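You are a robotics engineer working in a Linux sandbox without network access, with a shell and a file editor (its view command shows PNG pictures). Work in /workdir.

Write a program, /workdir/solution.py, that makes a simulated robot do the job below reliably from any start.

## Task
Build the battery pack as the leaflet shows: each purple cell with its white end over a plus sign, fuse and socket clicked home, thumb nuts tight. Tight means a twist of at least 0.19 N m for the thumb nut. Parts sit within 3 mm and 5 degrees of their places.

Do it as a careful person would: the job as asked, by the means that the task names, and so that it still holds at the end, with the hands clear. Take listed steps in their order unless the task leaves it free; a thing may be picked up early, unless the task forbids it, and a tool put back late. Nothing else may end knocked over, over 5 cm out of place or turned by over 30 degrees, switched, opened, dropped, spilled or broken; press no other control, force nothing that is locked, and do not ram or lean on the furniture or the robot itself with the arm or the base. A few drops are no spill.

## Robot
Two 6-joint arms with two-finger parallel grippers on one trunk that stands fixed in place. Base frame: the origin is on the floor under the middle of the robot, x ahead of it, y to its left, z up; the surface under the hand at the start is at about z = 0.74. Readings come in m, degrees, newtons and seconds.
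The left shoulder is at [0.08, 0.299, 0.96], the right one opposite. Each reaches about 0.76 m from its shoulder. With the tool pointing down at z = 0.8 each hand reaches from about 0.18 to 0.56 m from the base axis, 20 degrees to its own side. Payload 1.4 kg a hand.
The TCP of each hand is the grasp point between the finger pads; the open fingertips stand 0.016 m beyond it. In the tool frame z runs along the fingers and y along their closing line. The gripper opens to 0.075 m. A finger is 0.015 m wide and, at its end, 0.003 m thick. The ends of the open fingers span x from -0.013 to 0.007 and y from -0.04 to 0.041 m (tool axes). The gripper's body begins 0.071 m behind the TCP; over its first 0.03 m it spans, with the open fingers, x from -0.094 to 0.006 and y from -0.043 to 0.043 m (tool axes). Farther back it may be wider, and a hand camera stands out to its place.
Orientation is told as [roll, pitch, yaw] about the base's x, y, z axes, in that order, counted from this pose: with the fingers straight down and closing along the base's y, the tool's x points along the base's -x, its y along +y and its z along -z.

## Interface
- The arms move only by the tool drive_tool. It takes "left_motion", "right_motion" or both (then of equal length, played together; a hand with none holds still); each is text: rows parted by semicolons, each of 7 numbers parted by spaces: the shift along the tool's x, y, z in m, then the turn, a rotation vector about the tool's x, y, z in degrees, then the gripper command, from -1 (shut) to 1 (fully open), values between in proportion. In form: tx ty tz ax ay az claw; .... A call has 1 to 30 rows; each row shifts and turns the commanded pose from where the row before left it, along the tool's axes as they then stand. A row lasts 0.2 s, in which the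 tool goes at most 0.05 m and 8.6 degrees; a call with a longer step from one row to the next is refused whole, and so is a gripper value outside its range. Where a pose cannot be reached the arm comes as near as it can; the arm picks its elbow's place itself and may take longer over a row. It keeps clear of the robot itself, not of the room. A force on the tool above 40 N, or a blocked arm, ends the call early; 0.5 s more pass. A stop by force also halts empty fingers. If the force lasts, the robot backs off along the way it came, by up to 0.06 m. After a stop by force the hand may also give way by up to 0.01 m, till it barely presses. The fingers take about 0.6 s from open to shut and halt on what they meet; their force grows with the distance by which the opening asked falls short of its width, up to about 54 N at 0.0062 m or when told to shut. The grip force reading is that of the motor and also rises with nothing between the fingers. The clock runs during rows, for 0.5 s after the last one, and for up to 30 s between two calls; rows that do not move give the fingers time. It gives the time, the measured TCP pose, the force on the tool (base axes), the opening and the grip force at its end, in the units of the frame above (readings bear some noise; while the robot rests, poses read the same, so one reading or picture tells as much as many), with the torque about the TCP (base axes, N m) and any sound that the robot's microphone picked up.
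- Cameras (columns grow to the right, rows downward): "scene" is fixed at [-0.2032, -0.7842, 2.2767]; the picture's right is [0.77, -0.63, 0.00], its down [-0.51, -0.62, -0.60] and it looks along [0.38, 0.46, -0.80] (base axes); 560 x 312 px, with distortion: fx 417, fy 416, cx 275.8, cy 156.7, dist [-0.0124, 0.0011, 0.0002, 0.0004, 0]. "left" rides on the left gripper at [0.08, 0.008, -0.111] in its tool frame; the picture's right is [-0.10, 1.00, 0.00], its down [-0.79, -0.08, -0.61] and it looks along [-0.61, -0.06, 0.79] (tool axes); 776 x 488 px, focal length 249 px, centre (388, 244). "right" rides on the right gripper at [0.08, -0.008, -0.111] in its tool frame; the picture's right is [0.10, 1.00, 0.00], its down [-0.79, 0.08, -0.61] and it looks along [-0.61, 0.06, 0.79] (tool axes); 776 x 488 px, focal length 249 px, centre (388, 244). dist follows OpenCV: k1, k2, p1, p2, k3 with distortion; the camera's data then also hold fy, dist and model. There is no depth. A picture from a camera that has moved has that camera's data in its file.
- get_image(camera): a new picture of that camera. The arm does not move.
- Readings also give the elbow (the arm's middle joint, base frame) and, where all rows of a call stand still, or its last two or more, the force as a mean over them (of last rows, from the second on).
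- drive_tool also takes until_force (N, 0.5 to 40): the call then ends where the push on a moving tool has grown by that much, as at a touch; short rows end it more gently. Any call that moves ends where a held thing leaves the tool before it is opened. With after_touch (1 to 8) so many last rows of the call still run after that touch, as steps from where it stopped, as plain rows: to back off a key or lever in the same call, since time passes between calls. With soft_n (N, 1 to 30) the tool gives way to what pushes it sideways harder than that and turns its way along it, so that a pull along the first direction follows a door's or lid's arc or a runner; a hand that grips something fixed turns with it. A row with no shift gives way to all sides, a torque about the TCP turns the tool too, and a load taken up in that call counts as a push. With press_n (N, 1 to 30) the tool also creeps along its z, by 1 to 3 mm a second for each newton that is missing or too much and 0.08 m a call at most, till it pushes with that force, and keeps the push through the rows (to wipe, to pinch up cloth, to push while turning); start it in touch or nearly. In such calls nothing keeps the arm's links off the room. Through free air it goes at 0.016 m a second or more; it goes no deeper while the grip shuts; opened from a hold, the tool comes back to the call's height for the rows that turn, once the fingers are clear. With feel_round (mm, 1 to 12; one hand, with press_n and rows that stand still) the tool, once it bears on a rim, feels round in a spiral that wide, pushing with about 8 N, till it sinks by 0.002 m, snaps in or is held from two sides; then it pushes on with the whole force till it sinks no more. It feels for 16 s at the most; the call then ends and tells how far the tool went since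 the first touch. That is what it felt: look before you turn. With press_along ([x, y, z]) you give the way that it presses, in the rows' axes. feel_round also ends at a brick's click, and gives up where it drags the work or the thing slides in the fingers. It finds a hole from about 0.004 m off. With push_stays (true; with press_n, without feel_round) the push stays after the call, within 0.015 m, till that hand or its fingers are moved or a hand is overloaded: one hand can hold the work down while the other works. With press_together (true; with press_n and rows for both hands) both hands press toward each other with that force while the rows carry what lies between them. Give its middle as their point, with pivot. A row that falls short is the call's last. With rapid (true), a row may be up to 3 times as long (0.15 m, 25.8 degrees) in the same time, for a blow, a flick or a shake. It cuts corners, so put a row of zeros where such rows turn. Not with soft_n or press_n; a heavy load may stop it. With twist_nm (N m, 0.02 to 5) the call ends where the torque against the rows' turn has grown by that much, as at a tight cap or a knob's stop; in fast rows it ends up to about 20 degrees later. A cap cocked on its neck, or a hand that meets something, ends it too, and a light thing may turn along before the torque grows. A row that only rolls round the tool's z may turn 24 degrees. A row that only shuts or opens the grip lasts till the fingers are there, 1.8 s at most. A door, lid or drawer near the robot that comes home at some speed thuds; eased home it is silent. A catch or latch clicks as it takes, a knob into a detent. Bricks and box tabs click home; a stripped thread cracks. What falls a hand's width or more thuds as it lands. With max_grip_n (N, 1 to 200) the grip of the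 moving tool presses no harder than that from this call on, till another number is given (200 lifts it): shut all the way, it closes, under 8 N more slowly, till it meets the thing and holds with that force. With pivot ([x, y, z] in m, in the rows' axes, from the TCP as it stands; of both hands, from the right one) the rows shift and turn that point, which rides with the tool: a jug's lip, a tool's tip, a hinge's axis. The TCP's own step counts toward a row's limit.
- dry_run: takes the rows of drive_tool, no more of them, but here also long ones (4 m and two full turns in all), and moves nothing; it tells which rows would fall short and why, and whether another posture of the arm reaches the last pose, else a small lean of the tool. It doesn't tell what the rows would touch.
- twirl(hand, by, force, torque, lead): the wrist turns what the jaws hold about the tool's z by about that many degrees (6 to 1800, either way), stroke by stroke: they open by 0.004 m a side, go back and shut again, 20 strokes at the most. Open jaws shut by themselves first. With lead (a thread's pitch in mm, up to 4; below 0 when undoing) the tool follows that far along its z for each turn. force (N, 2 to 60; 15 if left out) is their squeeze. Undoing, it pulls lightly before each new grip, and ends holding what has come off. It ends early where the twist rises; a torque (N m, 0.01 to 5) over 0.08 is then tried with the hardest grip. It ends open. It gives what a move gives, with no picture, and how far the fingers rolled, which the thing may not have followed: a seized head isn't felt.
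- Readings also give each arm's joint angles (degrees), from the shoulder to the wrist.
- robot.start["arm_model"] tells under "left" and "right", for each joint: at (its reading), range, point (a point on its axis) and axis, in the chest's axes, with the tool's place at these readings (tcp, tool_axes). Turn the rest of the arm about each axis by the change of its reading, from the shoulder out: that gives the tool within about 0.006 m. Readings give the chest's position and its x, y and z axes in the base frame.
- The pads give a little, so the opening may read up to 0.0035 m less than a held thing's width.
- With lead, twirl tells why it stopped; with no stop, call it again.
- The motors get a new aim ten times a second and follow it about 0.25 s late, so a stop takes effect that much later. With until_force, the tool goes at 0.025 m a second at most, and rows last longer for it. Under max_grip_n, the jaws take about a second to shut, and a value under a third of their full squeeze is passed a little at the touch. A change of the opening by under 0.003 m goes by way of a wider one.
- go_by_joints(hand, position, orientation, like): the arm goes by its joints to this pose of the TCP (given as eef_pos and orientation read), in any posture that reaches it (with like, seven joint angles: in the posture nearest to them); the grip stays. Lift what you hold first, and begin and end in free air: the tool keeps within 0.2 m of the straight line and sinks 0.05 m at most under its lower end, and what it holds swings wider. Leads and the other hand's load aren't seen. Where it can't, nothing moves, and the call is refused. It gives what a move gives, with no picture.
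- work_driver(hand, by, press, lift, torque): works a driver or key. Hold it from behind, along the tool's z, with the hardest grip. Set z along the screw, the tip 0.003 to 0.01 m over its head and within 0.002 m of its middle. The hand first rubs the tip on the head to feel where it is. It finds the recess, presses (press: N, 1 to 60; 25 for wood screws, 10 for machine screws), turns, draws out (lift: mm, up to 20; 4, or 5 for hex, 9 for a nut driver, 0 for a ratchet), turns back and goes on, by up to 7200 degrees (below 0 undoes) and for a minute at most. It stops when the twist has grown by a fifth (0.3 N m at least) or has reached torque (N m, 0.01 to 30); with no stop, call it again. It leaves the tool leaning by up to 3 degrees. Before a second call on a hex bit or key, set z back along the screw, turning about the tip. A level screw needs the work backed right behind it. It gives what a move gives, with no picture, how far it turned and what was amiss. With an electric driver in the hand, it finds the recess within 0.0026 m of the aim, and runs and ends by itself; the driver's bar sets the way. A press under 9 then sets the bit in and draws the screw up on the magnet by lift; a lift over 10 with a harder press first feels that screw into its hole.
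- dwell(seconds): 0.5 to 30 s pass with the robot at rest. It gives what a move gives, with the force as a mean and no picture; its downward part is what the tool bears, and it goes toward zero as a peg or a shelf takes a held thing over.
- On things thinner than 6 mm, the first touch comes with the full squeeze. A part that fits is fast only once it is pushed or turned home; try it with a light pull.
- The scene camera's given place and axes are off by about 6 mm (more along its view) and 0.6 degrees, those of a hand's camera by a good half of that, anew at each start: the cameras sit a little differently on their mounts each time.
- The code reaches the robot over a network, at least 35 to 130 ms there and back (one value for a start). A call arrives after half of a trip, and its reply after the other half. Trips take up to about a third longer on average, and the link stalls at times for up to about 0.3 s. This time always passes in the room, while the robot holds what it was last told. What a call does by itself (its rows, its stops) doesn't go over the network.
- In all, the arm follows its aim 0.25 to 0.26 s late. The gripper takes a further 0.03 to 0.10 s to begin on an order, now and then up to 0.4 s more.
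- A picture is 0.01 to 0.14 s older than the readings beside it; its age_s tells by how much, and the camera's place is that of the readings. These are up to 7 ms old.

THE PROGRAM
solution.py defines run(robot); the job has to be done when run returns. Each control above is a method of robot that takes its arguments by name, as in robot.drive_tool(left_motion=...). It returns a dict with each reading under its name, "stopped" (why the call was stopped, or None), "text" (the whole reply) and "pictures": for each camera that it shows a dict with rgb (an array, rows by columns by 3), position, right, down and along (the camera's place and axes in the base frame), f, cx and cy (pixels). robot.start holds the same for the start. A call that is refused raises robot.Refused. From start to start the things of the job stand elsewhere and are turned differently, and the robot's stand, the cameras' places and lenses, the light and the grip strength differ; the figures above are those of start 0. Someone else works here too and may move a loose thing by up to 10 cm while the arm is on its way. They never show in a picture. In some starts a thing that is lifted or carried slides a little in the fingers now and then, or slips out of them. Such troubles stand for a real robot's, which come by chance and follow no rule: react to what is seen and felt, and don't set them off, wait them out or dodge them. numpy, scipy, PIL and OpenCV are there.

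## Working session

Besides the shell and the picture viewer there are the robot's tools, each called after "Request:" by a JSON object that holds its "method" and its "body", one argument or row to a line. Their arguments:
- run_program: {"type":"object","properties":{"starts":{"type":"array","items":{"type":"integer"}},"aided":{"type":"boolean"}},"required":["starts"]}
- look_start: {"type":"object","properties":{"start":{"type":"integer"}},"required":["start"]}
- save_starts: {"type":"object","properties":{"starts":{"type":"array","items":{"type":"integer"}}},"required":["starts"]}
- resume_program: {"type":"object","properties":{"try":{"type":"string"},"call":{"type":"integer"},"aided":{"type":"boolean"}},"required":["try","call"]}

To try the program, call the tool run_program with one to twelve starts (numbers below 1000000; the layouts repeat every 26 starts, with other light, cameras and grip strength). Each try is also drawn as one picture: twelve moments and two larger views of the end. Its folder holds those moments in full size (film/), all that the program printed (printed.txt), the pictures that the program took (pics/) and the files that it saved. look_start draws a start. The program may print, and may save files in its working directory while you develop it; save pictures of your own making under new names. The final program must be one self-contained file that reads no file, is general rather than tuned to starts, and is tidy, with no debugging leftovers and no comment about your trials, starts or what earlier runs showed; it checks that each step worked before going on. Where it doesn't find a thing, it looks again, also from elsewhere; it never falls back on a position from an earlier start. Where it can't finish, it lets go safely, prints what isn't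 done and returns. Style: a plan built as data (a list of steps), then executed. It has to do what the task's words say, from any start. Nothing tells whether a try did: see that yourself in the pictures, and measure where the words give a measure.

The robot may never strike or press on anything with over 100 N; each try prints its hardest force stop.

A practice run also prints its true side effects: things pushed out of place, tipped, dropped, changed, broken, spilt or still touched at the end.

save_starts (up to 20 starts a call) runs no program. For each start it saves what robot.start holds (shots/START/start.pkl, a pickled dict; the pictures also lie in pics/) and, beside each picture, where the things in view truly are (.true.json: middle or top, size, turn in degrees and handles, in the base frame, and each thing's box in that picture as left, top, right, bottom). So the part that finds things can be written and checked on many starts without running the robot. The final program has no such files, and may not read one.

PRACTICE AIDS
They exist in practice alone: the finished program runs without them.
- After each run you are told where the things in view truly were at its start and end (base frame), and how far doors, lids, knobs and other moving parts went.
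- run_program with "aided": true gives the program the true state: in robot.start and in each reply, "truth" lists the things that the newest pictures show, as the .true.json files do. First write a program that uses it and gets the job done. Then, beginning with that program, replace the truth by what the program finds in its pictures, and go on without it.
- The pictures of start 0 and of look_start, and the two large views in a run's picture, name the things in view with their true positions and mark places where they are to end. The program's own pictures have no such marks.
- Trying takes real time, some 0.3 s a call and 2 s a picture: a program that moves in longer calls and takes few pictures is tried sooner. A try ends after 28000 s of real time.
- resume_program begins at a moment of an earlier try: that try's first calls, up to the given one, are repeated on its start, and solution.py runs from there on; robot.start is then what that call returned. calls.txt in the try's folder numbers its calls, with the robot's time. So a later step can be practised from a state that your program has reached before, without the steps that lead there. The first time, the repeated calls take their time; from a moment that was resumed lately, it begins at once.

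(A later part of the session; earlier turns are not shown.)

```bash
cd /workdir/dev; cat src/k_handle.py
```

```text
from j_plan import *  # dev

# ---------------------------------------------------------------- taking and leaving things

# Where a thing is in the tool's frame, when it is looked at from near by or from high up.
CLOSE_SPOTS = ((60, 0, 10), (50, 0, 50), (30, 0, 100), (0, 0, 170))
HIGH_SPOTS = ((40, 0, 140), (20, 0, 200), (-20, 0, 280))
FAINT_SCORE, FAIR_SCORE = 0.4, 0.5
# The share of its contrast that the housing keeps when it is seen through the lid.
VEIL = 0.3
HOVER = 30.0
RUN_UP = 16.0
DRAG = 40.0
GUARD_N = 22.0
PINCH_N = 14.0
DEPTH_DOUBT = 4.0
PITCH = 1.0
STROKE_GAP, STROKE_STEP = 44.0, 5
TURNING_N = 26.0
# The reading at which a nut counts as tight: 0.19 N m, the joints' friction, and a margin.
TIGHT_NM = 0.36


class Load:
    """A thing in a hand. `grasp` is the tool's pose in the thing's frame."""

    def __init__(self, arm, thing, grasp, width):
        self.arm, self.thing, self.grasp, self.taken, self.width = arm, thing, grasp, grasp, width
        self.known = stiffness(np.array([2, 2, 1.3]), 1, arm.tool[:3, :3].T) + stiffness(np.array([50, 0.4, 50]), 50)

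    @property
    def pose(self):
        return self.arm.tool @ inv(self.grasp)

    @property
    def corners(self):
        """The corners of the thing's bounding box, in the tool's frame."""
        return apply(inv(self.grasp), grid(*self.thing.kind.body.bounds.T))

    @property
    def points(self):
        skin = apply(inv(self.grasp), self.thing.kind.skin[:, :3])
        return np.vstack([np.c_[skin, np.zeros(len(skin))], hand_points(self.width)])

    @property
    def grasps(self):
        return Grasps(self.grasp[None], np.array([self.width]), np.zeros(1))

    @property
    def held(self):
        return max(self.width - 6, 0.8) < self.arm.gap < self.width + 1.8

    def check(self):
        if not self.held:
            raise Trouble("the %s is not in the fingers" % self.thing.kind.name)

    def measure(self, view, others):
        """Updates the grasp from a picture. The thing can slide and turn only between the pads.

        One picture tells little of depth and of that turn, so it needs a much better fit to be believed in these."""
        tool, shape = view.camera @ inv(self.arm.mount), self.thing.kind.shape
        tip, axes = shift(z=TIP - 4), np.kron(np.eye(2), tool[:3, :3])

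        def about_tip(information, at):
            return moved_to(axes @ information @ axes.T, (tool @ tip)[:3, 3], at[:3, 3])

        def attempt(degrees, doubt, slide):
            at = tool @ tip @ turn(Y, degrees) @ inv(tip) @ inv(self.grasp)
            pads = stiffness(np.array([4, 0.4, 4]), np.array([0.7, doubt, 0.7]))
            fit = Fit([view], shape, at, about_tip(pads, at), others, (6, 3.5, 2, 1.5), 400, slide, shaded=True)
            fit.score, change = quality(fit), difference(inv(tool) @ fit.pose, inv(self.grasp))
            fit.merit = fit.score - 0.1 * (doubt > 2) - 0.2 * abs(change[4]) - 0.005 * np.linalg.norm(change[:3])
            return fit

        fits = [attempt(0, 1, 0), attempt(0, 1, 9), attempt(0, 8, 0)]
        if max(fit.score for fit in fits) < 0.75 * self.arm.sharpness:
            fits += [attempt(degrees, 8, 12) for degrees in (-12, 12, -28, 28)]
        best = max(fits, key=lambda fit: fit.merit)
        before = self.grasp  # dev
        if best.score > 0.35:
            known = self.known if best in fits[:2] else stiffness(np.array([3, 0.4, 3]), np.array([0.7, 25, 0.7]))
            at, sight = tool @ inv(self.taken), np.r_[unit(best.pose[:3, 3] - view.camera[:3, 3]), 0, 0, 0]
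            seen = np.linalg.inv(np.linalg.inv(best.information + stiffness(30, 30)) + DEPTH_DOUBT ** 2 * np.outer(sight, sight))
            self.grasp = inv(nudged(at, np.linalg.solve(seen + about_tip(known, at), seen @ difference(best.pose, at)))) @ tool
            self.taken = self.taken if best in fits[:2] else self.grasp
        log("    held", np.round([f.score for f in fits], 2).tolist(), fits.index(best), best.count, *[difference(p, inv(before)) * [1, 1, 1, 57, 57, 57] for p in (inv(tool) @ best.pose, inv(self.grasp))], "gap", self.arm.gap)  # dev
        return best


class Searcher(Lookout):
    """Looks closely at things, and for those that aren't where they were."""

    def __init__(self, robot):
        super().__init__(robot)
        self.load, self.placed, self.searches = None, [], 0

    def sight_housing(self, arm):
        """A picture, placed by what it shows of the housing. Notes the arm's error as it now stands.

        Through the lid, the parts that are in the housing show better than the housing itself."""
        def fit_from(offset, shape, others, doubt, reaches):
            guess = shift(*offset) @ arm.error @ self.housing.pose
            prior = moved_to(stiffness(*doubt), arm.tool[:3, 3], guess[:3, 3])
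            return Fit([view], shape, guess, prior, others + held, reaches, 700 if shape is HOUSING else 900)

        view, thing = arm.look(), self.load and self.load.thing
        held, fits = [(thing.kind.shape, self.load.pose)] if thing else [], []
        if thing and thing.kind is LID:
            view.contrast = VEIL
            inside = [solid.moved(inv(self.housing.pose) @ part.pose) for part in self.placed for solid in part.kind.shape.solids]
            fits.append(fit_from((0, 0), Shape(HOUSING.solids + inside), [], (2.5, 0.5), (5, 3, 2, 1.5)))
        else:
            others = [(shape, arm.error @ at) for shape, at in self.scene.around(self.housing.place, 180, [self.housing, thing])]
            for offset in ((0, 0), (4, 0), (-4, 0), (0, 5), (0, -5)):
                fits.append(fit_from(offset, HOUSING, others, (3, 0.6), (7, 4, 2.5, 1.5)))
                if fits[-1].share > 0.6 * arm.sharpness:
                    break
        fit = max(fits, key=lambda fit: fit.share)
        if fit.support > 60 and fit.share > 0.4 * arm.sharpness:
            arm.error = fit.pose @ inv(self.housing.pose)
        log("    housing", fit.share, fit.count, len(fits), "err", difference(arm.error @ arm.tool, arm.tool) * [1, 1, 1, 57, 57, 57])  # dev
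        view.fit = fit; fit.pose = inv(arm.error) @ fit.pose  # dev
        view.camera, view.contrast = inv(arm.error) @ view.camera, 1.0
        return view

    def views_of(self, place, count, spots):
        """Pictures of a place from different sides, by the arm that is best placed."""
        offers = []
        for arm in self.arms:
            joints, cameras = self.scene.viewpoints(arm, place, spots)
            if len(joints):
                ways = cameras[:, :3, 3] - place
                costs = np.log(np.linalg.norm(ways, axis=1)) + 2.5 * np.maximum(0.72 - unit(ways)[:, 2], 0)
                offers.append((np.sort(costs)[:25].mean() - 0.02 * np.log(len(costs)) - 0.05 * (arm is self.working),
                               arm, joints, unit(ways), costs))
        if not offers:
            return []
        _, arm, joints, ways, costs = min(offers, key=lambda offer: offer[0])
        views = []
        for _ in range(2 * count):
            i = (costs + np.abs(joints - arm.joints).max(1) / 500).argmin()
            costs = costs + 0.8 * np.exp(-np.sum((ways - ways[i]) ** 2, 1) / 0.35)
            with contextlib.suppress(Blocked):
                self.go(arm, joints[i])
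                arm.error = np.eye(4)
                views.append(self.sight_housing(arm) if self.over_housing(place) else arm.look())
            if len(views) == count:
                break
        return views

    def over_housing(self, place):
        return self.housing.distance([[*place[:2], JIG_LIFT]])[0] < 0

    def match(self, thing, views, area, hints=()):
        """Takes for the thing's pose the one that fits the views best: a hint, or one anywhere in the area."""
        def options():
            yield from (Thing(thing.kind, at) for at in hints)
            level = guesses(scene, Overhead(views, *area), thing.kind, 1)
            yield from level[:2]
            yield from itertools.islice(hunt(scene, views, thing.kind, *area), 5)
            yield from level[2:]

        scene = copy.copy(self.scene)
        scene.things = [other for other in scene.things if other is not thing]
        fits = [other for other in rate(scene, views, options(), 1, 10) if not clash(other, scene.things)] if views else []
        best = max(fits, key=lambda other: other.score, default=Thing(thing.kind, thing.pose))
        log("  match", thing.kind.name, thing.score, "->", np.round([f.score for f in fits], 2).tolist(), difference(best.pose, thing.pose) * [1, 1, 1, 57, 57, 57])  # dev
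        [show("match %.2f" % best.score, v, best.place, 20 + 0.5 * thing.kind.size.max(), [(Edges(v, thing.kind.shape, best.pose, scene.around(best.place, 100), 300), best.pose)]) for v in best_views(views, best.place, 3)]  # dev
        if best.score > FAINT_SCORE:
            thing.pose = best.pose
        thing.score = best.score
        return best.score

    def close_views(self, thing):
        return self.views_of(thing.place, 3, np.add(CLOSE_SPOTS, np.multiply((-35, 0, 50), thing.kind.size.max() > 100)))

    def look_closely(self, thing, views=None):
        """Looks at a thing's place from near by. Gives how well the thing is seen there."""
        reach = 35 + thing.kind.size.max() / 2
        return self.match(thing, views or self.close_views(thing), (thing.place - reach, thing.place + reach), [thing.pose])

    def search(self, thing):
        """Looks for a thing round its last place, then over the whole bench."""
        if thing in self.scene.things:
            views = self.views_of(thing.place * [1, 1, 0], 5, HIGH_SPOTS)
            if self.match(thing, views, (thing.place - 220, thing.place + 220)) > FAINT_SCORE:
                if self.look_closely(thing) > FAIR_SCORE:
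                    return
            self.scene.things.remove(thing)
        self.searches += 1
        views = [view for arm in sorted(self.arms, key=lambda arm: arm is not self.working) for view in self.sweep(
            arm, NEAR_ROWS + FAR_ROWS, 70 * np.sin(2 * self.searches))]
        if self.match(thing, views, self.area) > FAINT_SCORE:
            self.scene.things.append(thing)
            if self.look_closely(thing) > FAINT_SCORE:
                return
            self.scene.things.remove(thing)
        raise Trouble("the %s is not to be found" % thing.kind.name)

    def make_sure(self, thing):
        """Finds out just how a thing lies, wherever it is."""
        before, score = thing.pose, thing.score > FAINT_SCORE and self.look_closely(thing)
        if score < (FAINT_SCORE if max(spread(before, thing.pose, thing.kind.body.corners)) < 7 else FAIR_SCORE):
            self.search(thing)
        thing.sure = True


class Handler(Searcher):
    """Takes things, leaves them, presses and screws them."""

    def hover(self, arm, tool, opening=None):
        """Comes down to a tool pose from wherever the arm is: with its load, or with its fingers that wide."""
        above = self.scene.raised(arm, arm.model.clip(arm.joints_for(tool)), tool[2, 3] + RUN_UP)
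        if self.load:
            self.go(arm, above, 0, self.load.points, [self.load.thing])
        else:
            self.go(arm, above, opening)
        arm.error = np.eye(4)
        if not arm.glide(tool):
            raise Trouble("the hand met something: %s" % arm.stopped)
        arm.learn_lag(0.8)

    @staticmethod
    def settle(arm, tool, points, within, up=Z):
        """Comes to a tool pose exactly. The joints stick, so each try comes down anew and mends the last one's miss."""
        for _ in range(2):
            if not (arm.glide(shift(*RUN_UP * up) @ tool, 12) and arm.glide(tool, until_force=GUARD_N)):
                raise Trouble("the hand met something: %s" % arm.stopped)
            arm.learn_lag(0.7)
            sideways, height = spread(arm.tool, tool, points)
            log("    settle", sideways, height)  # dev
            if sideways < within and height < 2.5 * within:
                break

    @staticmethod
    def back_off(arm, height=HOVER):
        arm.glide(shift(*height * away(arm.meant)) @ arm.meant)

    # ------------------------------------------------------------ taking

    def take(self, move):
        arm, thing, kind = move.arm, move.thing, move.thing.kind
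        tool = thing.pose @ move.turned @ move.grasp
        tips = grid((-5, 5), (-move.opening / 2, move.opening / 2), TIP)
        self.hover(arm, shift(*HOVER * away(tool)) @ tool, move.opening)
        view, thing.sure = arm.look(), False
        fit = locate(self.scene, thing, [view], 4, 4, False, 1.0, 0.4)
        change = difference(fit.pose, thing.pose)
        log("    hover", fit.score, fit.share, fit.count, change * [1, 1, 1, 57, 57, 57])  # dev
        show("hover %.2f" % fit.score, view, tool[:3, 3] + 12 * tool[:3, 2], 15 + 0.4 * kind.size.max(), [(fit.edges[0], fit.own[0])])  # dev
        faint = fit.score < FAINT_SCORE and fit.share < 0.55 * arm.sharpness * 0.7 ** min(thing.failures, 2)
        if faint or np.linalg.norm(change[:3]) > 10:
            thing.score = fit.score
            raise Trouble("the %s is not where it was" % kind.name)
        tool = same_way_round(kind, fit.pose, thing.pose) @ move.turned @ move.grasp
        self.settle(arm, shift(*14 * away(tool)) @ tool, tips, 0.25 * (move.opening - move.width) / 2, away(tool))
        arm.glide(tool, until_force=GUARD_N)
        log("    down", difference(arm.tool, tool) * [1, 1, 1, 57, 57, 57], arm.force)  # dev
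        if arm.tool[2, 3] - tool[2, 3] > 4:
            self.back_off(arm)
            raise Trouble("the fingers don't get round the %s" % kind.name)
        miss = (inv(tool) @ arm.tool)[:3, 3]
        if move.askew and kind in PLATES:
            arm.grip(0, max_grip_n=PINCH_N)
            log("    pinch", arm.gap)  # dev
            arm.glide(shift(z=14) @ tool, 5, until_force=GUARD_N)
            log("    pinch", arm.gap, arm.force)  # dev
        arm.grip(0, max_grip_n=200)
        log("    gap", arm.gap, "of", move.width)  # dev
        if not move.askew and arm.gap > move.width + 0.8:
            arm.grip(move.opening)
            arm.glide(shift(z=2.5) @ arm.meant)
            miss = (inv(tool) @ arm.tool)[:3, 3] / 2
            arm.grip(0)
            log("    again gap", arm.gap, "of", move.width, miss)  # dev
        self.load = Load(arm, thing, shift(*move.grasp[:3, [0, 2]] @ miss[[0, 2]]) @ move.grasp, move.width)
        if not (move.askew or self.load.held):
            self.let_go(move.opening)
            raise Trouble("the fingers did not get hold of the %s" % kind.name)
        self.back_off(arm)
        self.load.check()

    # ------------------------------------------------------------ leaving

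    def choose_release(self, station, costs=0.0):
        """The best of a station's poses to let the load go in, counting further costs; and how far to open there."""
        station.costs[0, :, 0] += costs
        station.check_best(0, 0)
        if station.least[0, 0] == np.inf:
< truncated lines 290-307 >
...til_force=8)

    def put_away(self, planned=None):
        """Leaves the load at a spare place: the planned one if it can; at the worst where it was, or tipped as it is held."""
        def choose():
            station = Station(self.scene, [arm], load.grasps, poses, costs, LEAVING_MARGINS, [load.thing], leeway=0.7)
            return self.choose_release(station)[0]

        load, arm, kind = self.load, self.load.arm, self.load.thing.kind
        poses, costs = spare_places(self.scene, load.thing, load.pose[:3, 3] if planned is None else planned[:3, 3])
        tipped = turn(Z, np.resize(np.arange(-45, 46, 15), len(poses[:100]))) @ load.pose
        tipped[:, :2, 3], tipped[:, 2, 3] = poses[:100, :2, 3], -(tipped[:, 2, :3] @ kind.body.corners.T).min(1)
        was_easy = lies_level(load.thing) and not self.over_housing(load.thing.place)
        poses = np.r_[poses, tipped, load.thing.pose @ kind.twins]
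        costs = np.r_[costs, costs[:100] + 15, np.full(len(kind.twins), 8 if was_easy else 25)]
        if planned is not None:
            poses, costs = np.r_[poses, [planned]], np.r_[costs, -6]
        at = choose()
        for _ in range(2):
            self.hover(arm, shift(z=HOVER) @ at @ load.grasp)
            load.check()
            view = arm.look()
            fit = load.measure(view, self.scene.behind(load.thing, at[:3, 3], 100))
            show("spare %.2f" % fit.score, view, load.pose[:3, 3], 20 + 0.5 * kind.size.max(), [(fit.edges[0], fit.pose)])  # dev
            if max(spread(load.pose, shift(z=HOVER) @ at, kind.body.corners)) < 10:
                break
            at = choose()
        arm.glide(shift(z=-0.5) @ at @ load.grasp, 6, until_force=GUARD_N)
        self.let_go(min(load.width + 9, FULL_GAP))
        load.thing.pose = squared_up(kind, at)
        load.thing.sure = lies_level(load.thing)

    def measure_load(self, seat):
        """Looks at the load and the housing together. Gives the load's pose in the scene."""
        load, arm = self.load, self.load.arm
        load.check()
        view = self.sight_housing(arm)
        fit = load.measure(view, self.scene.behind(load.thing, seat.place, 60 + seat.kind.size.max() / 2))
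        show("load %.2f h%.2f" % (fit.score, view.fit.share), view, apply(inv(arm.error) @ arm.tool, (0, 0, 20)), 35 + 0.25 * seat.kind.size.max(), [(fit.edges[0], fit.pose), (view.fit.edges[0], view.fit.pose)])  # dev
        HOOKS["meas"](self, seat, fit, view)  # dev
        return inv(arm.error) @ load.pose

    def choose_way(self, seat, release):
        """The way in that suits the hand best, and has failed least."""
        load, costs = self.load, []
        for way in seat.ways:
            tools = seat.stops(release, way)[:-1] @ load.grasp
            room = self.scene.clearance(tools, hand_points(load.width), [load.thing]).min()
            costs.append(effort(self.scene, load.arm, tools).max() / 2 + 2 * max(1 - room, 0))
        costs[-1] = min(costs[-1], 10)
        log("    ways", np.round(costs, 1).tolist(), len(seat.failed))  # dev
        return seat.ways[np.argmin(np.add(costs, [seat.handicap(way) for way in seat.ways]))]

    def line_up(self, seat):
        """Brings the load to the start of a way in. Gives the way, the pose to let go in, and how far to open there."""
        def target():
            return Target(self.scene, [arm], load.grasps, seat, [load.thing], 0.7)

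        load, arm = self.load, self.load.arm
        release, opening = self.choose_release(target())
        way = self.choose_way(seat, release)
        within = 2.4 if len(way) > 2 else 1.0 + seat.kind.size.max() / 300
        self.hover(arm, seat.stops(release, way)[0] @ load.grasp)
        for attempt in range(4):
            now = self.measure_load(seat)
            apart = np.linalg.norm(difference(seat.options()[0], release) * [1, 1, 0, 30, 30, 30], axis=1)
            release, opening = self.choose_release(target(), np.minimum(apart, 1) + apart / 10)
            first = seat.stops(release, way)[0]
            miss = spread(now, first, seat.kind.body.corners)
            log("  line-up", miss[0], miss[1], "release", difference(release, seat.home(release)) * [1, 1, 1, 57, 57, 57], opening)  # dev
            if miss[0] < within * (1 + attempt / 3) and miss[1] < 4 or attempt == 3:
                return way, release, opening
            if miss[0] > 15:
                self.hover(arm, first @ load.grasp)
            else:
                self.settle(arm, arm.error @ first @ load.grasp, load.corners, within)

    def wiggle(self, reach, degrees, depth=4.0):
        """Bears down lightly on what the load has met, and moves it round in widening loops."""
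        load, arm = self.load, self.load.arm
        tool, middle = arm.meant, load.pose[:3, 3]
        tool[2, 3] = arm.tool[2, 3] - depth
        k = np.arange(56)
        size = np.minimum(1, np.minimum((k + 4) / 40, (55 - k) / 6))
        tools = [shift(*middle + reach * s * np.array([np.cos(a), np.sin(a), 0])) @ turn(Z, degrees * s * np.sin(0.43 * a))
                 @ shift(*-middle) @ tool for s, a in zip(size, k * np.pi / 4)]
        arm.glide(tool)
        arm.play(arm.model.clip(arm.joints_for(np.array(tools))))
        log("    wiggle", arm.tool[2, 3] - tool[2, 3] - depth, arm.force)  # dev

    def lower(self, at, step=11.0, give=4.0):
        """Lowers the load toward a pose in steps, but stops once it is held up. Gives by how much the hand stays above."""
        arm = self.load.arm
        tool = arm.error @ at @ self.load.grasp
        drop = arm.meant[2, 3] - tool[2, 3]
        for rest in np.linspace(drop, 0, int(max(drop, 0) / step) + 2)[1:]:
            free = arm.glide(shift(z=rest) @ tool, 5, until_force=GUARD_N)
            log("    down", rest, difference(arm.tool, shift(z=rest) @ tool) * [1, 1, 1, 57, 57, 57], arm.force)  # dev
            if not free or arm.tool[2, 3] > tool[2, 3] + rest + give:
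                break
        self.load.check()
        return arm.tool[2, 3] - tool[2, 3]

    def is_in(self, seat, release):
        """Whether a picture shows the load past all that could hold it up, or as low as it should be let go."""
        now, corners = self.measure_load(seat), seat.kind.body.corners
        rise, drop = ((apply(at, corners) - apply(seat.home(at), corners))[:, 2] for at in (now, release))
        log("  inserted", rise.max(), drop.max(), difference(now, release) * [1, 1, 1, 57, 57, 57])  # dev
        aside = spread(now, same_way_round(seat.kind, release, now), corners)[0]
        return (rise < np.maximum(seat.throat, drop.clip(0) + seat.jam - 1) + seat.lenience).all() and aside < 5 + seat.kind.size.max() / 70

    def work_in(self, seat, stops, release):
        """Takes the lined-up load down its way, and wiggles it where it is held up. Tells whether it got in."""
        reaches = list(seat.wiggles)
        for left, stop in zip(range(len(stops))[::-1], stops):
            while self.lower(stop) > (6.5 if left else seat.jam) + seat.lenience or not (left or self.is_in(seat, release)):
                if not reaches:
                    return False
                reach = reaches.pop(0)
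                self.wiggle(reach, min(reach * 90 / seat.kind.size.max(), 4))
        return True

    def feel_in(self, seat, stops, release):
        """Lets the lined-up load find its way in by touch, and pushes it home. Tells whether it got there."""
        arm, clicks = self.load.arm, self.load.arm.clicks
        self.lower(stops[-1], 4.0, 2.2)
        arm.bear_down(seat.push, feel_round=min(4 + 2 * len(seat.failed), 9))
        log("    felt", arm.clicks - clicks, arm.force)  # dev
        return self.is_in(seat, release) and not seat.snaps or seat.snaps and arm.clicks > clicks

    def insert(self, seat):
        """Brings the load into its seat and lets it go.

        The camera tells least along its line of sight, so a straight way that has failed is tried to either side on that."""
        arm = self.load.arm
        for _ in range(4 if seat.push else 3):
            way, release, opening = self.line_up(seat)
            stops = seat.stops(release, way)
            if way is seat.ways[-1]:
                sight = unit(((arm.tool @ arm.mount)[:3, 3] - self.load.pose[:3, 3]) * [1, 1, 0])
                stops = shift(*sight * (0, 0, 2.5, -2.5)[seat.failed.count(way) % 4]) @ stops
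                self.settle(arm, arm.error @ stops[0] @ self.load.grasp, self.load.corners, 0.7 + seat.kind.size.max() / 300)
            if (self.feel_in if seat.push else self.work_in)(seat, stops[1:], release):
                shove = -seat.righting * release[:3, 2] @ seat.axes[:, 0]
                return self.let_go(opening, seat.axes @ (shove, 0, 0.35 * shove) if shove > 1 else None)
            seat.failed.append(way)
            self.back_off(arm, seat.entry)
        raise Trouble("the %s does not go in" % seat.name)

    # ------------------------------------------------------------ pressing and screwing

    def lay_fingers_on(self, thing, spot):
        """Lays the shut fingertips on a thing's top, above a spot in it. Gives the arm."""
        eye, tips = inv(thing.pose) @ shift(*spot + 100 * Z), fingertip_grasps()
        top = shift(*spot + Z * (100 - min(thing.kind.body.cast(eye[:3, 3], -eye[None, :3, 2])[0][0], 100)))
        cost, a, g = best_grasp(Station(self.scene, self.arms, tips, [top], [0], (0.1,), [thing], leeway=1.0))
        if cost == np.inf:
            raise Trouble("no finger gets at the %s" % thing.kind.name)
        arm, tool = self.arms[a], top @ tips.tools[g]
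        log("  touch", arm.side, cost, arm.joints_for(tool).round())  # dev
        self.hover(arm, shift(z=20) @ tool, 0)
        if self.over_housing(spot):
            self.sight_housing(arm)
        self.settle(arm, shift(z=8) @ arm.error @ tool, [TIP * Z], 1.0)
        arm.glide(arm.error @ tool, 4, until_force=GUARD_N)
        self.touched = arm.error @ tool  # dev
        return arm

    def press(self, thing, force):
        """Presses a part down: in its middle, or toward its higher end."""
        size = thing.kind.size
        spots = apply(thing.pose, np.outer((0, -0.27, 0.27), size * (size > 50) * (size == size.max())))
        arm = self.lay_fingers_on(thing, spots[(spots[:, 2] + (1, 0, 0)).argmax()])
        arm.bear_down(force)
        log("  pressed", difference(arm.tool, self.touched)[:3], arm.force)  # dev
        self.back_off(arm)

    def draw_in(self, thing):
        """Drags a thing that can't be taken toward the robot, under the fingertips."""
        inward = unit(min((arm.model.foot - thing.place for arm in self.arms), key=np.linalg.norm) * [1, 1, 0])
        slides = turn(Z, np.array([0, 30, -30, 55, -55]))[:, :3, :3] @ inward * DRAG
        rooms = self.scene.clearance([shift(*slide + 4 * Z) @ thing.pose for slide in slides], thing.kind.skin, [thing], 2)
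        arm = self.lay_fingers_on(thing, thing.place + 2 * inward)
        arm.bear_down(3, slides[rooms.argmax()])
        log("  dragged", rooms, difference(arm.tool, self.touched)[:3], arm.force)  # dev
        self.back_off(arm)
        thing.pose, thing.sure = shift(*slides[rooms.argmax()] / 2) @ thing.pose, False

    def best_stroke(self, nut):
        """The arm and the tool poses for the longest easy clockwise stroke round a nut."""
        offers = []
        for arm, forward in itertools.product(self.arms, range(0, 56, 5)):
            yaws = heading(nut.place - arm.model.foot) + np.arange(120, -121, -STROKE_STEP)
            tools = np.array([tool_pose(nut.place + 2.6 * Z, yaw, forward) @ shift(z=3.5 - TIP) for yaw in yaws])
            joints = arm.joints_for(tools)
            easy = (arm.model.slack(joints) > 6) & (arm.model.slack(arm.joints_for(shift(z=LIFT) @ tools)) > 0)
            easy[easy] = self.scene.clearance(shift(z=-4) @ tools[easy], hand_points(STROKE_GAP), [nut]) > 2
            for good, run in itertools.groupby(range(len(yaws)), easy.__getitem__):
                run = list(run)
                if good and len(run) > 6:
                    strain = np.maximum(35 - joints[run, 2].min(), 0)
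                    offers.append((STROKE_STEP * len(run) - 0.5 * forward - 2 * strain, arm, tools[run]))
        if not offers:
            raise Trouble("no hand can turn the nut")
        return max(offers, key=lambda offer: offer[0])[1:]

    @staticmethod
    def twist(arm, place):
        """The torque with which a nut at that place resists the hand."""
        return arm.moment[2] + np.cross(arm.tool[:3, 3] - place, arm.force)[2] / 1000

    def screw_down(self, nut, thread):
        """Runs a nut down stroke by stroke. Once it stops, it is drawn tight in small steps; gives the torque."""
        arm, tools = self.best_stroke(nut)
        self.hover(arm, shift(z=HOVER) @ tools[0], STROKE_GAP)
        fit = locate(self.scene, nut, [self.sight_housing(arm)], 1.5, 2, False, 1.0, 0.4)
        place = apply(arm.error, fit.pose[:3, 3] if fit.score > FAIR_SCORE else nut.place)
        log("  stroke", arm.side, len(tools), np.degrees(np.arccos(-tools[0, 2, 2])), fit.score, fit.pose[:3, 3] - nut.place)  # dev
        tools, turned, tightenings, torque = shift(*place - nut.place) @ tools, 0.0, 0, 0.0
        self.settle(arm, shift(z=12) @ tools[0], [TIP * Z], 1.5)
        arm.glide(tools[0], until_force=GUARD_N)
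        while turned < 360 * (thread / PITCH + 4) and tightenings < 4:
            stroke = shift(z=-min(turned / 360 * PITCH, thread)) @ tools
            joints = arm.joints_for(stroke)
            arm.grip(0, max_grip_n=TURNING_N + 8 * max(tightenings - 1, 0))
            if not 21 < arm.gap < 28:
                break
            if tightenings:
                torque = 0.0
                for step in joints[1:9]:
                    arm.follow(step, 15)
                    torque = max(torque, self.twist(arm, place))
                    log("    twist", self.twist(arm, place))  # dev
                    if torque > TIGHT_NM:
                        break
            else:
                arm.follow(joints, 40, twist_nm=0.15)
            snug = arm.stopped or self.twist(arm, place) > 0.2 or torque > 0.2
            reached = np.linalg.norm(joints - arm.joints, axis=1).argmin()
            turned, tightenings = turned + STROKE_STEP * reached, tightenings + 1 if snug else 0
            log("    turned", turned, arm.gap, self.twist(arm, place), difference(arm.tool, stroke[reached])[:3], arm.force)  # dev
            arm.grip(STROKE_GAP)
            if torque > TIGHT_NM:
                break
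            if arm.astray:
                arm.get_bearings()
            arm.follow(joints[reached::-1], 40)
            arm.learn_lag(0.7)
            if np.linalg.norm(arm.tool[:3, 3] - stroke[0, :3, 3]) > 3:
                arm.follow(joints[0])
        arm.grip(STROKE_GAP, max_grip_n=200)
        self.back_off(arm)
        nut.pose = shift(z=-min(turned / 360 * PITCH, thread)) @ nut.pose
        return torque
```

```bash
cd /workdir/dev; cat src/h_find.py; cat src/e_parts.py
```

```text
from g_scene import *  # dev

# ---------------------------------------------------------------- finding things


def quality(fit):
    return np.sqrt(fit.share * fit.agreement) * min(1.0, fit.count / 40)


def best_views(views, place, count):
    """Views that show a place from near by, and from different sides."""
    views = [view for view in views if view.tints_at(place) != UNSEEN]
    ways = np.array([view.camera[:3, 3] - place for view in views]).reshape(-1, 3)
    cost = np.log(np.linalg.norm(ways, axis=1)) + 1.5 * np.maximum(0.75 - unit(ways)[:, 2], 0)
    chosen = []
    while len(chosen) < min(count, len(views)):
        chosen.append(cost.argmin())
        cost += 0.5 * np.exp(-np.sum((unit(ways) - unit(ways[chosen[-1]])) ** 2, 1) / 0.2)
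        cost[chosen[-1]] = np.inf
    return [views[i] for i in chosen]


def tipped_by(kind, at, rest):
    """The turn, as a rotation vector, that would bring the thing to lie in that way."""
    ups = (at @ kind.twins)[:, :3, :3] @ rest[2, :3]
    up = ups[ups[:, 2].argmax()]
    return unit(np.cross(up, Z) + 1e-9 * X) * np.arccos(np.clip(up[2], -1, 1))


def lies_level(thing, within=0.05):
    return min(np.linalg.norm(tipped_by(thing.kind, thing.pose, rest)) for rest in thing.kind.all_rests) < within


def squared_up(kind, at):
    """The pose with a round thing's free turn taken out, and made level if it nearly is."""
    if kind.spin is not None:
        options = at @ turn(kind.spin, np.arange(0, 360, 0.5))
        at = options[(20 * options[:, 2, 2] + options[:, 0, 0] + 20 * options[:, 2, 0] * (kind is NUT)).argmax()]
    tip = min((tipped_by(kind, at, rest) for rest in kind.all_rests), key=np.linalg.norm)
    return nudged(at, np.r_[0, 0, 0, tip]) if np.linalg.norm(tip) * kind.size.max() < 2.2 else at


def locate(scene, thing, views, mm=8.0, degrees=8.0, doubt=True, rise=4.0, lean=None):
    """The best fit of a thing near its pose. In doubt, it may also be tipped, or turned so that it looks alike.

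    The fit's score also asks that the thing rests on something, and favours its usual way of lying."""
    kind = thing.kind
    others = scene.behind(thing, thing.place, 40 + kind.size.max() / 2)
    lean = lean or (degrees if kind.holds else 0.3)
    prior = stiffness(np.array([mm, mm, rise if kind.holds else 1.5]), np.array([lean, lean, degrees]))

    def attempt(at):
        fit = Fit(views, kind.shape, at, prior, others, (4.5, 3, 1.5), 160 if len(views) > 2 else 300, 1.6 * mm)
        skin = apply(fit.pose, kind.skin[:, :3])
        gap = min([skin[:, 2].min()] + [other.distance(skin).min() for other in scene.things if other is not thing])
        fit.score = quality(fit) / (1 + (max(gap - 3, -2.5 - gap, 0) / 7) ** 2)
        fit.score *= 1 if np.linalg.norm(tipped_by(kind, fit.pose, kind.rests[0])) < 1 else 0.9
        fit.score *= 0.75 if scene.is_tall(fit.pose[:3, 3]) and kind.tint in (BLACK, DARK) else 1
        return fit

    def merit(fit):
        marks = [view.marking(kind.shape, at, others) for view, at in zip(views, fit.own)] if kind.holds else 0
        return fit.score + 7 * np.mean(marks)

    best = attempt(thing.pose)
    if doubt and best.score > 0.15:
        if best.score < 0.7 and kind in (SOCKET, FUSE):
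            turned = [shift(*thing.place) @ turn(Z, yaw) @ shift(*-thing.place) @ thing.pose for yaw in range(30, 180, 30)]
            best = max([best, *map(attempt, turned)], key=lambda fit: fit.score)
        if best.score < 0.7 and kind.holds and kind.size.max() > 100:
            best = max([best, *(attempt(best.pose @ shift(y=along)) for along in (-18, 18))], key=lambda fit: fit.score)
        fits = [best] + [attempt(best.pose @ other) for other in kind.likenesses[1:]]
        note("    alike", kind.name, np.round([(fit.score, merit(fit)) for fit in fits], 2).tolist())  # dev
        best = max(fits, key=merit)
        if 0.3 < best.score < 0.6 and kind.size.max() < 100:
            tipped = [attempt(nudged(best.pose, np.r_[0, 0, 2, 0.3 * axis])) for axis in (X, -X, Y, -Y)]
            best = max([best] + tipped, key=merit)
    best.pose = squared_up(kind, best.pose)
    return best


def clash(thing, others):
    """Whether one of the others, of the same colour, is where the thing would be."""
    kind = thing.kind
    core = apply(thing.pose, np.outer((0, -0.3, 0.3), kind.size * (kind.size == kind.size.max())) + 2 * Z)
    core[:, 2] = np.maximum(core[:, 2], 3)
    return any(other.kind.tint == kind.tint and bool(other.kind.holds) == bool(kind.holds)
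               and other.distance(core).min() < 0.5 for other in others)


def guesses(scene, overhead, kind, count):
    """Things of a kind that lie level on the bench, as the overhead maps suggest them; the likeliest first."""
    small, rated = kind.size.max() < 100, []
    for k, rest in enumerate(kind.rests):
        for match, at in overhead.search(kind.pattern(rest), np.arange(0, 360, 8 if small else 3), count + (15 if small else 80), 16):
            if match > 0.3 and scene.on_bench(at[:3, 3]):
                mistakable = kind.tint in (BLACK, DARK) and any(
                    thing.kind in (MAT, TRAY, CASE) and thing.distance(at[None, :3, 3] + 3 * Z)[0] < 6 for thing in scene.things)
                rated.append((match - 0.25 * (k > 0) - 0.3 * mistakable - 0.3 * scene.is_tall(at[:3, 3]),
                              shift(z=scene.ground(at[:3, 3])) @ at @ rest))
    return [Thing(kind, at) for _, at in sorted(rated, key=lambda entry: -entry[0])]


class Leftovers:
    """What a view shows beyond the known things: for each paint, how much each spot of the picture speaks for it.

    Wide fields of one tint say little, as they are larger than any part."""

    STEP = 3

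    def __init__(self, view, things):
        tints = view.tints[1::self.STEP, 1::self.STEP]
        pixels = self.STEP * np.indices(tints.shape)[::-1].reshape(2, -1).T + 1
        depth, _, paint, _ = view.trace([(thing.kind.shape, thing.pose) for thing in things], view.rays(pixels))
        expected = cv2.dilate(LIKELY_TINTS[paint].reshape(*tints.shape, -1).astype(np.uint8), np.ones((3, 3), np.uint8))
        new = np.where(np.take_along_axis(expected, tints[..., None], 2)[..., 0], 0.15, 1.0) * LIKELY_TINTS[:, tints]
        new *= 1 - np.array([cv2.blur(layer, (27, 27)) for layer in new]) ** 2
        votes = np.where(LIKELY_TINTS[:, tints], new, np.where(PAINT_TINTS[:, tints], -0.3, -1)) * (tints != UNSEEN)
        self.view, self.votes = view, np.pad(votes.astype(np.float32), ((0, 0), (1, 1), (1, 1)))
        self.depth = np.pad(depth.reshape(tints.shape), 1)

    def vote(self, local, paints):
        """The votes for points of these paints, given in the camera's frame. Hidden ones get none."""
        cells = (self.view.pixels(local) + 0.5) / self.STEP + 1
        column, row = np.moveaxis(cells.clip(0, np.array(self.depth.shape[::-1]) - 1).astype(int), -1, 0)
        return self.votes[paints, row, column] * (local[..., 2] < self.depth[row, column] + 6)

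    def rate(self, kind, poses):
        """How much of what is left over a thing would account for, in each of the poses."""
        middles, normals, paints = kind.patches
        seen = (inv(self.view.camera) @ poses).astype(np.float32)
        eyes = -(seen[:, None, :3, 3] @ seen[:, :3, :3])
        weights = np.maximum((unit(eyes - middles) * normals).sum(2), 0) * np.where(USUAL_TINTS[paints] == GREY, 0.3, 1)
        return (weights * self.vote(middles @ seen[:, :3, :3].transpose(0, 2, 1) + seen[:, None, :3, 3], paints)).mean(1)


def best_apart(scores, places, count, each):
    """The numbers of the best scores, with at most `each` from one square of the bench."""
    order, taken = [], collections.Counter()
    for i in np.argsort(-scores):
        square = tuple(places[i, :2] // 50)
        taken[square] += 1
        order += [i] * (taken[square] <= each)
        if len(order) == count:
            break
    return order


def hunt(scene, views, kind, low, high):
    """Things of a kind in an area, however they lie, that would account for what the views show beyond the known things.

    Poses drawn at random where the thing's colour is left over are bettered by ever smaller jolts."""
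    def rated(poses):
        sunk = np.maximum(-2 - (poses[:, 2, :3] @ corners[:3]).min(1) - poses[:, 2, 3], 0)
        return sum(sight.rate(kind, poses) for sight in sights) - sunk / 100

    def jolted(poses, mm, degrees):
        poses, angles = poses.copy(), np.radians(degrees) * np.minimum(1, 60 / (kind.size.sum() - kind.size))
        poses[:, :3, :3] = poses[:, :3, :3] @ Rotation.from_rotvec(random.normal(0, angles, (len(poses), 3))).as_matrix()
        poses[:, :3, 3] += random.normal(0, mm, (len(poses), 3))
        return poses

    random, sights = np.random.default_rng(0), [Leftovers(view, scene.things) for view in views]
    corners = np.c_[grid(*kind.shape.bounds.T), np.ones(8)].T
    spots = np.mgrid[low[0]:high[0]:5, low[1]:high[1]:5, 3:70:5].reshape(3, -1).T.astype(np.float32)
    spots = spots[scene.on_bench(spots) & ~scene.is_tall(spots)]
    if not len(spots):
        return
    votes = sum(sight.vote(apply(inv(sight.view.camera), spots), paint_numbers(kind.shape)[0]) for sight in sights)
    poses = turn(Z, random.uniform(0, 360, 6000)) @ random.choice(kind.all_rests, 6000)
    poses[:, :3, 3] = spots[random.choice(best_apart(votes, spots, 300, 25), len(poses))]
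    poses = jolted(poses, 3, 20)
    poses = poses[best_apart(rated(poses), poses[:, :3, 3], 48, 12)]
    for size in np.geomspace(1, 0.08, 20):
        tries = np.r_[poses, jolted(np.tile(poses, (30, 1, 1)), 8 * size, 25 * size)]
        scores = rated(tries).reshape(31, -1)
        poses = tries.reshape(31, -1, 4, 4)[scores.argmax(0), np.arange(len(poses))]
        poses = poses[best_apart(scores.max(0), poses[:, :3, 3], max(int(0.93 * len(poses)), 16), 8)]
    note("   hunt", np.sort(scores.max(0))[::-1][:5].round(2).tolist())  # dev
    while len(poses):
        yield Thing(kind, poses[0])
        ends = poses[:, None] @ kind.twins @ corners
        poses = poses[np.abs(ends - poses[0] @ corners).max((2, 3)).min(1) > 10 + 10 * (kind.spin is not None)]


def plain_score(kind):
    """The score from which a thing is plainly there."""
    return 0.7 if kind.size.max() < 100 else 0.55


def rate(scene, views, things, count, most):
    """Fits at most so many guessed things to the views, till `count` of them are plainly there. Gives the fitted ones."""
    scored, plain = [], []
    for thing in things:
        best = best_views(views, thing.place, 5)
        if best and not clash(thing, scene.things + plain):
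            fit = locate(scene, thing, best)
            thing.pose, thing.score = fit.pose, fit.score
            scored.append(thing)
            note("  ", thing.kind.name, fit.share, fit.agreement, fit.score, fit.count, fit.pose[:3, 3].round())  # dev
            if fit.score > plain_score(thing.kind) and not clash(thing, plain):
                plain.append(thing)
            if len(plain) == count or len(scored) == most:
                break
    return scored


def find(scene, overhead, wanted):
    """Adds to the scene what it lacks and the overhead maps show; `wanted` tells how many there are of each kind."""
    def lacking(kind):
        return wanted[kind] - sum(thing.kind is kind for thing in scene.things)

    scored = [thing for kind in filter(lacking, wanted) for thing in rate(
        scene, overhead.views, guesses(scene, overhead, kind, wanted[kind]), lacking(kind), 2 * lacking(kind) + 5)]
    for thing in sorted(scored, key=lambda thing: -thing.score):
        if thing.score > 0.38 and lacking(thing.kind) and not clash(thing, scene.things):
            thing.sure = thing.score > 0.75 and thing.kind not in (FUSE, SOCKET, BOARD)
            scene.things.append(thing)
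from c_vision import *  # dev

# ---------------------------------------------------------------- the housing
# Its frame: the origin under the middle of its jig, x toward the blue wall, y toward the cell bay.

JIG_LIFT = 2.0
FLOOR = 7.6
CELL_YS = 118.2 - 22.22 * np.arange(8)
PLUS_SIDES = (1, 1, -1, -1, 1, 1, -1, -1)
STUDS = grid((27.25, -27.25), (144.1, -144.1))


def housing_shape():
    solids = [box((-58.4, 58.4), (-176.2, 176.2), (0, 3), "base", 6),
              box((-40, 40), (-131, 130.9), (3, FLOOR), "floor", 0),
              box((-42.9, 42.9), (139.1, 157.2), (3, 41.4), "plastic", 3),
              box((-42.9, 42.9), (-157.2, -131), (3, 41.4), "plastic", 3),
              box((-42.9, 42.9), (130.9, 139.1), (3, 26.5), "plastic"),
              box((-40, 40), (-54.7, -50), (FLOOR, 26.5), "plastic"),
              box((-40, 40), (-58.3, -54.7), (FLOOR, 34.8), "plastic"),
              box((0, 4.9), (-124.8, -64.6), (FLOOR, 19.5), "plastic"),
              box((-36.4, -8), (-80, -74.7), (FLOOR, 20.3), "ink", 2),
              box((-36.4, -8), (-74.5, -69.2), (FLOOR, 20.3), "ink", 2),
              box((-40, -19.6), (-91.4, -89.2), (FLOOR, 23.8), "plastic", 2),
              box((-40, -19.6), (-118.3, -116.1), (FLOOR, 23.8), "plastic", 2),
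              box((-21.8, -19.6), (-118.3, -89.2), (FLOOR, 23.8), "plastic", 2)]
    for s, paint in ((1, "blue"), (-1, "red")):
        solids += [box((s * 40.9, s * 42.9), (-131, 130.9), (3, 29.7), "plastic", 5),
                   box((s * 39.8, s * 41), (-131, 130.9), (3, 28.2), "plastic", 0),
                   box((s * 40.9, s * 43), (-50, 130.9), (26.9, 29.8), paint, 5),
                   box((s * 39.7, s * 39.8), (-50, 130.9), (20.6, 28), paint, 5),
                   box((s * 10.8, s * 42.9), (130.9, 139.1), (26.5, 41.5), "plastic", 3),
                   box((s * 10.8, s * 40), (-54.7, -50), (26.5, 34.7), "plastic", 3),
                   box((-50, 50), (s * 158, s * 169.5), (3, 15.1), "ink")]
        solids += [box((s * 43.5, s * 55), (t * 133.7, t * 158), (3, 15.1), "ink") for t in (1, -1)]
    solids += [rod(2, stud, 2.95, (41.4, 59), "steel", 2) for stud in STUDS]
    for y in (-68.3, -120.6):
        solids += [rod(2, (31, y), 4.8, (FLOOR, 19.5), "plastic", 2), rod(2, (31, y), 1.8, (19.5, 27), "plastic", 0)]
    solids += [box((-32.4, 32.4), (y - 1.2, y + 1.2), (FLOOR, 17.4), "plastic", 5)
               for y in np.r_[CELL_YS + 11.11, CELL_YS[-1] - 11.11]]
    for y, s in zip(CELL_YS, PLUS_SIDES):
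        solids += [box((s * 4.2, s * 31), (y - 7.9, y + 7.9), (FLOOR, FLOOR + 0.1), "ink", 3),
                   box((s * 8.4, s * 18.9), (y - 1.2, y + 1.2), (FLOOR, FLOOR + 0.15), "white", 2.5),
                   box((s * 12.4, s * 14.8), (y - 5.3, y + 5.3), (FLOOR, FLOOR + 0.2), "white", 2.5)]
    return Shape(solids)


HOUSING = housing_shape()
MARKS = np.array([(s * x, y) for y, s in zip(CELL_YS, PLUS_SIDES) for x in (22, 27)])
HOUSING_PATTERN = (
    (1, (GREY, PALE), 41, grid((-36, -12, 12, 36), (-150, -137, 143, 152))),
    (1, (BLACK, DARK), 14, np.vstack([grid(np.arange(-45, 46, 15), (-164, 164)), grid(-50, (-150, -140, 140, 150))])),
    (1.5, (BLACK, DARK), 8, MARKS),
    (1, (GREY, PALE), 8, MARKS * (-1, 1)),
    (0.7, (RED,), 30, grid(-42, np.arange(-46, 128, 8))),
    (-1, (BENCH,), 20, grid((-30, 0, 25), np.arange(-150, 151, 30))),
    (0.7, (BENCH,), 0, grid(-72, np.arange(-150, 151, 20))))


# ---------------------------------------------------------------- the parts
# Each has its origin in its middle, and its axes as they are when it sits in the housing.

UPRIGHT = np.eye(4)
HALF_TURNS = (UPRIGHT, turn(Z, 180))
# Where fingers can take a thing: their closing axis, the width held, and how far the tips pass one of the points.
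Hold = collections.namedtuple("Hold", "axis width depth points cost", defaults=[0.0])


class Kind:
    """A kind of thing.

    rests: the ways it can lie on the bench that look different; like_rests: the others. twins: the turns that leave it
    the same. likenesses: the turns that leave it looking much the same. unseen: solids that pictures don't show well."""

    def __init__(self, name, solids, rests=(UPRIGHT,), like_rests=(), twins=(UPRIGHT,), likenesses=(UPRIGHT,),
                 holds=(), unseen=(), spin=None):
        self.name, self.shape, self.body = name, Shape(solids), Shape(solids + list(unseen))
        self.all_rests = np.array([shift(z=-apply(rest, self.body.corners)[:, 2].min()) @ rest for rest in rests + like_rests])
        self.rests = self.all_rests[:len(rests)]
        self.twins, self.likenesses, self.holds, self.spin = np.array(twins), likenesses, [Hold(*h) for h in holds], spin
        self.tint = PAINTS[solids[0].paint][1][0]
        self.size = np.ptp(self.body.corners, axis=0)

    def skin(self):
        """Points on the surface, with a fourth column for the room that they need."""
        points = np.vstack([self.body.corners, self.body.points[::2]])
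        points = points[np.unique(np.round(points / 3), axis=0, return_index=True)[1]]
        return np.c_[points, np.zeros(len(points))]

    def patches(self):
        """Patches of the surface, all of one size, on which the paint tells something: middles, normals and paints."""
        patches, step = [], np.sqrt(np.prod(self.size) * (1 / self.size).sum()) / 30
        middles = grid(*[np.arange(a + step / 3, b, step) for a, b in self.shape.bounds.T])
        for way in (X, Y, Z, -X, -Y, -Z):
            eye = -3000 * way
            rays = np.unique(middles * (way == 0), axis=0) - eye
            reach, solid, normal = self.shape.cast(eye, rays)
            paints = paint_numbers(self.shape)[solid]
            patches.append(np.c_[eye + np.minimum(reach, 2)[:, None] * rays, normal, paints][(reach < 2) & (USUAL_TINTS[paints] != UNSEEN)])
        patches = np.random.default_rng(0).permutation(np.vstack(patches))[:130].astype(np.float32)
        return patches[:, :3], patches[:, 3:6], patches[:, 6].astype(int)

    def pattern(self, rest):
        """What the overhead maps show of it, and around it, when it lies that way."""
        corners = apply(rest, self.shape.corners)
        low, high = corners.min(0), corners.max(0)
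        step = 2.0 if self.size.max() < 100 else 4.0
        spots = grid(*[np.arange(a - 12.3, b + 12, step) for a, b in zip(low[:2], high[:2])])
        eye = inv(rest) @ shift(z=2000)
        reach, solid, _ = self.shape.cast(eye[:3, 3], np.c_[spots, np.full(len(spots), -2000)] @ eye[:3, :3].T)
        on, paints = np.isfinite(reach), self.shape.paints[solid]

        def entry(weight, tints, chosen, height):
            points = np.random.default_rng(0).permutation(spots[chosen])[:30]
            return weight, tints, 6 * round(height / 6 + 0.3), points

        entries = []
        for paint in dict.fromkeys(self.shape.paints):
            chosen = on & (paints == paint)
            if not entries and chosen.sum() < 4:
                entries.append(entry(1, (self.tint,), on, high[2] / 2))
            elif chosen.sum() >= 4 and PAINTS[paint][1][0] != UNSEEN:
                height = np.median(2000 * (1 - reach[chosen]))
                entries.append(entry(0.4 if entries else 1, PAINTS[paint][1][:1], chosen, height))
        apart = cKDTree(spots[on]).query(spots)[0]
        around = (apart > 4) & (apart < 11)
        ground = tuple({BENCH, PALE, BLACK} - {self.tint})
        return entries + [entry(-0.5, (self.tint,), around, entries[0][2] - 2), entry(0.4, ground, around, 0)]


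def plate(paint, tabs, strips):
    solids = [box((-2.6, 2.6), (-89.6, 89.6), (-16, 16), paint)]
    solids += [box((-2.7, 2.7), (y - 4.2, y + 4.2), (0, 16.1), "steel", 3) for y in tabs]
    solids += [box((-2.75, 2.75), strip, (-13, 0.5), "steel") for strip in strips]
    return Kind(paint + " plate", solids, rests=(UPRIGHT, turn(Y, 90)), twins=HALF_TURNS,
                holds=[(X, 5.2, 5, grid(0, np.arange(-78, 79, 26), 11.5)),
                       (Z, 32, 1.5, grid((-0.5, 0.5), np.arange(-60, 61, 30), 0))])


BLUE_PLATE = plate("blue", (-44.4, 44.4), ((-86, -2.8), (2.8, 86)))
RED_PLATE = plate("red", (-66.7, 0, 66.7), ((-86.2, -47.3), (-41.7, 41.7), (47.3, 86.2)))
CELL = Kind(
    "cell",
    [rod(0, (0, 0), 9.12, (-32.6, 20), "purple"), rod(0, (0, 0), 9.12, (20, 32.6), "white"),
     rod(0, (0, 0), 6.6, (-32.6, -32.7), "slate")],
    rests=(UPRIGHT, turn(Y, -90), turn(Y, 90)), twins=turn(X, np.arange(-32, 33, 8)), likenesses=HALF_TURNS, spin=X,
    holds=[(Y, 18.4, 3.8, grid((0, -9, 9, -18, 18, -26, 26), 0, 0)), (X, 65.3, 4, grid(0, 0, 0), 1.5)])
BAR = Kind(
    "bar", [box((-10, 10), (-96.3, 96.3), (-6.9, 6.9), "slate")],
    rests=(UPRIGHT, turn(Y, 90)), twins=(*HALF_TURNS, turn(X, 180), turn(Y, 180)),
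    holds=[(X, 20, 5, grid(0, np.arange(-72, 73, 24), (-1.5, 1.5))),
           (Z, 14, 4, grid((-3, 3), np.arange(-48, 49, 24), 0))])
FUSE = Kind(
    "fuse",
    [box((-12.9, 12.9), (-4.2, 4.2), (-3.7, 14.8), "orange", 2),
     *(box((s * 3, s * 10.3), (-0.65, 0.65), (-14.8, -3.7), "steel", 2) for s in (1, -1))],
    rests=(turn(X, 90), turn(X, 180), turn(Y, 90)), twins=HALF_TURNS,
    likenesses=[shift(z=5.6) @ flip @ shift(z=-5.6) for flip in turn(Y, np.array([0, 90, 180, 270]))],
    holds=[(X, 26.2, 3.5, grid(0, (0, -1.5, 1.5), (5, 8))), (Y, 8.4, 4, grid(0, 0, (7, 10))),
           (Z, 30, 2, grid((-6.5, 6.5), 0, 0), 3.0)])
SOCKET = Kind(
    "socket",
    [box((-7.9, 7.9), (-11, 11), (-15.9, 15.9), "yellow", 2),
     hull([(*corner, z) for z in (15, 16) for corner in ((-6, 0), (4, 6), (4, -6))], "ink", ((3, 4), (4, 5), (5, 3)), 1),
     *(rod(0, (y, -6.8), 2.5, (-8, -8.1), "ink") for y in (-3.8, 3.8))],
    rests=(UPRIGHT, turn(Y, 90), turn(X, 90)), like_rests=(turn(Y, -90), turn(X, -90), turn(X, 180)),
    likenesses=(*HALF_TURNS, turn(X, 180), turn(Y, 180)),
    holds=[(Y, 22.2, 4, grid(0, 0, (0, 7, 11))), (X, 16, 4, grid(0, 0, (0, 7, 11))), (Z, 31.8, 4, grid(0, 0, 0))])
BOARD = Kind(
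    "board",
    [box((-19, 19), (-32, 32), (-10, -8.4), "green", 3), box((-10.5, 9.5), (-12, 12), (-8.4, 9.8), "steel", 2),
     *(rod(2, (13, y), 2.7, (-8.4, -8.3), "hole", 1.5) for y in (-26, 26)),
     *(box(x, y, (-8.4, -7), "ink", 2) for x, y in (
         ((-14, -4), (18, 28)), ((0, 4), (19, 25)), ((-14.7, -9), (-24, -18)), ((-5.7, 0), (-24, -18))))],
    likenesses=HALF_TURNS, holds=[(Y, 24, 4.5, grid(-0.5, 0, (1, 4))), (X, 20, 4.5, grid(-0.5, 0, (1, 4)))])
LID = Kind(
    "lid",
    [box((-7.1, 7.1), (-49.3, 49.3), (-2.2, 18.3), "ink", 3),
     *(box((-7, 7), (s * 49.3, s * 49.4), (-2.2, 16.8), "slate", 2) for s in (1, -1)),
     *(rod(2, stud, 7.1, (-6.5, -3), "white", 1.5) for stud in STUDS),
     *(rod(2, stud, 3.6, (-3, -2.9), "hole", 1.5) for stud in STUDS)],
    unseen=[box((-43.5, 43.5), (-157, 157), (-6.5, -3.2), "hole", 12),
            *(box((s * 40.5, s * 43.5), (-129, 129), (-18.5, -6.5), "hole", 12) for s in (1, -1))],
    twins=HALF_TURNS, holds=[(X, 16.5, 5, grid(0, (0, -18, 18, -36, 36), 8))])
NUT = Kind(
    "nut",
    [rod(2, (0, 0), 12.4, (-2.2, 7.5), "brass", 2), rod(2, (0, 0), 6.5, (-7.5, -2.2), "brass", 2),
     rod(2, (0, 0), 3.1, (7.5, 7.6), "bore", 2), rod(2, (0, 0), 3.1, (-7.6, -7.5), "bore", 2)],
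    rests=(UPRIGHT, turn(X, 180), turn(X, 90)), twins=turn(Z, np.arange(0, 360, 10)), spin=Z,
    likenesses=(UPRIGHT, turn(X, 180)),
    holds=[(Y, 25.5, 5, grid(0, 0, (3, 5))), (Y, 24, 5, grid((-4.5, 4.5), 0, (3, 6)))])
MAT = Kind(
    "mat",
    [box((-71, 71), (-99, 99), (0, 6), "ink", 6), box((23, 54), (-16.5, -5.5), (6, 19.5), "slate", 3),
     *(box((15, 60), (y - 3, y + 3), (6, 12.5), "slate", 3) for y in (42, 78))], likenesses=HALF_TURNS)
TRAY = Kind(
    "tray",
    [box((-81, 81), (-87.5, 87.5), (0, 4), "ink", 6),
     *(box((-78, 78), (y - 2.2, y + 2.2), (4, 7), "slate", 8) for y in (-72, -54, -30, -12, 12, 30, 54, 72))],
    likenesses=(UPRIGHT, turn(Z, 90)))
RACK = Kind("rack", [box((-22.5, 22.5), (-70, 70), (-21, -16), "base", 8),
                     *(box((s * 3.2, s * 6.5), (-65, 65), (-16, -7.5), "base", 8) for s in (1, -1))])
CASE = Kind("housing", HOUSING.solids)
```

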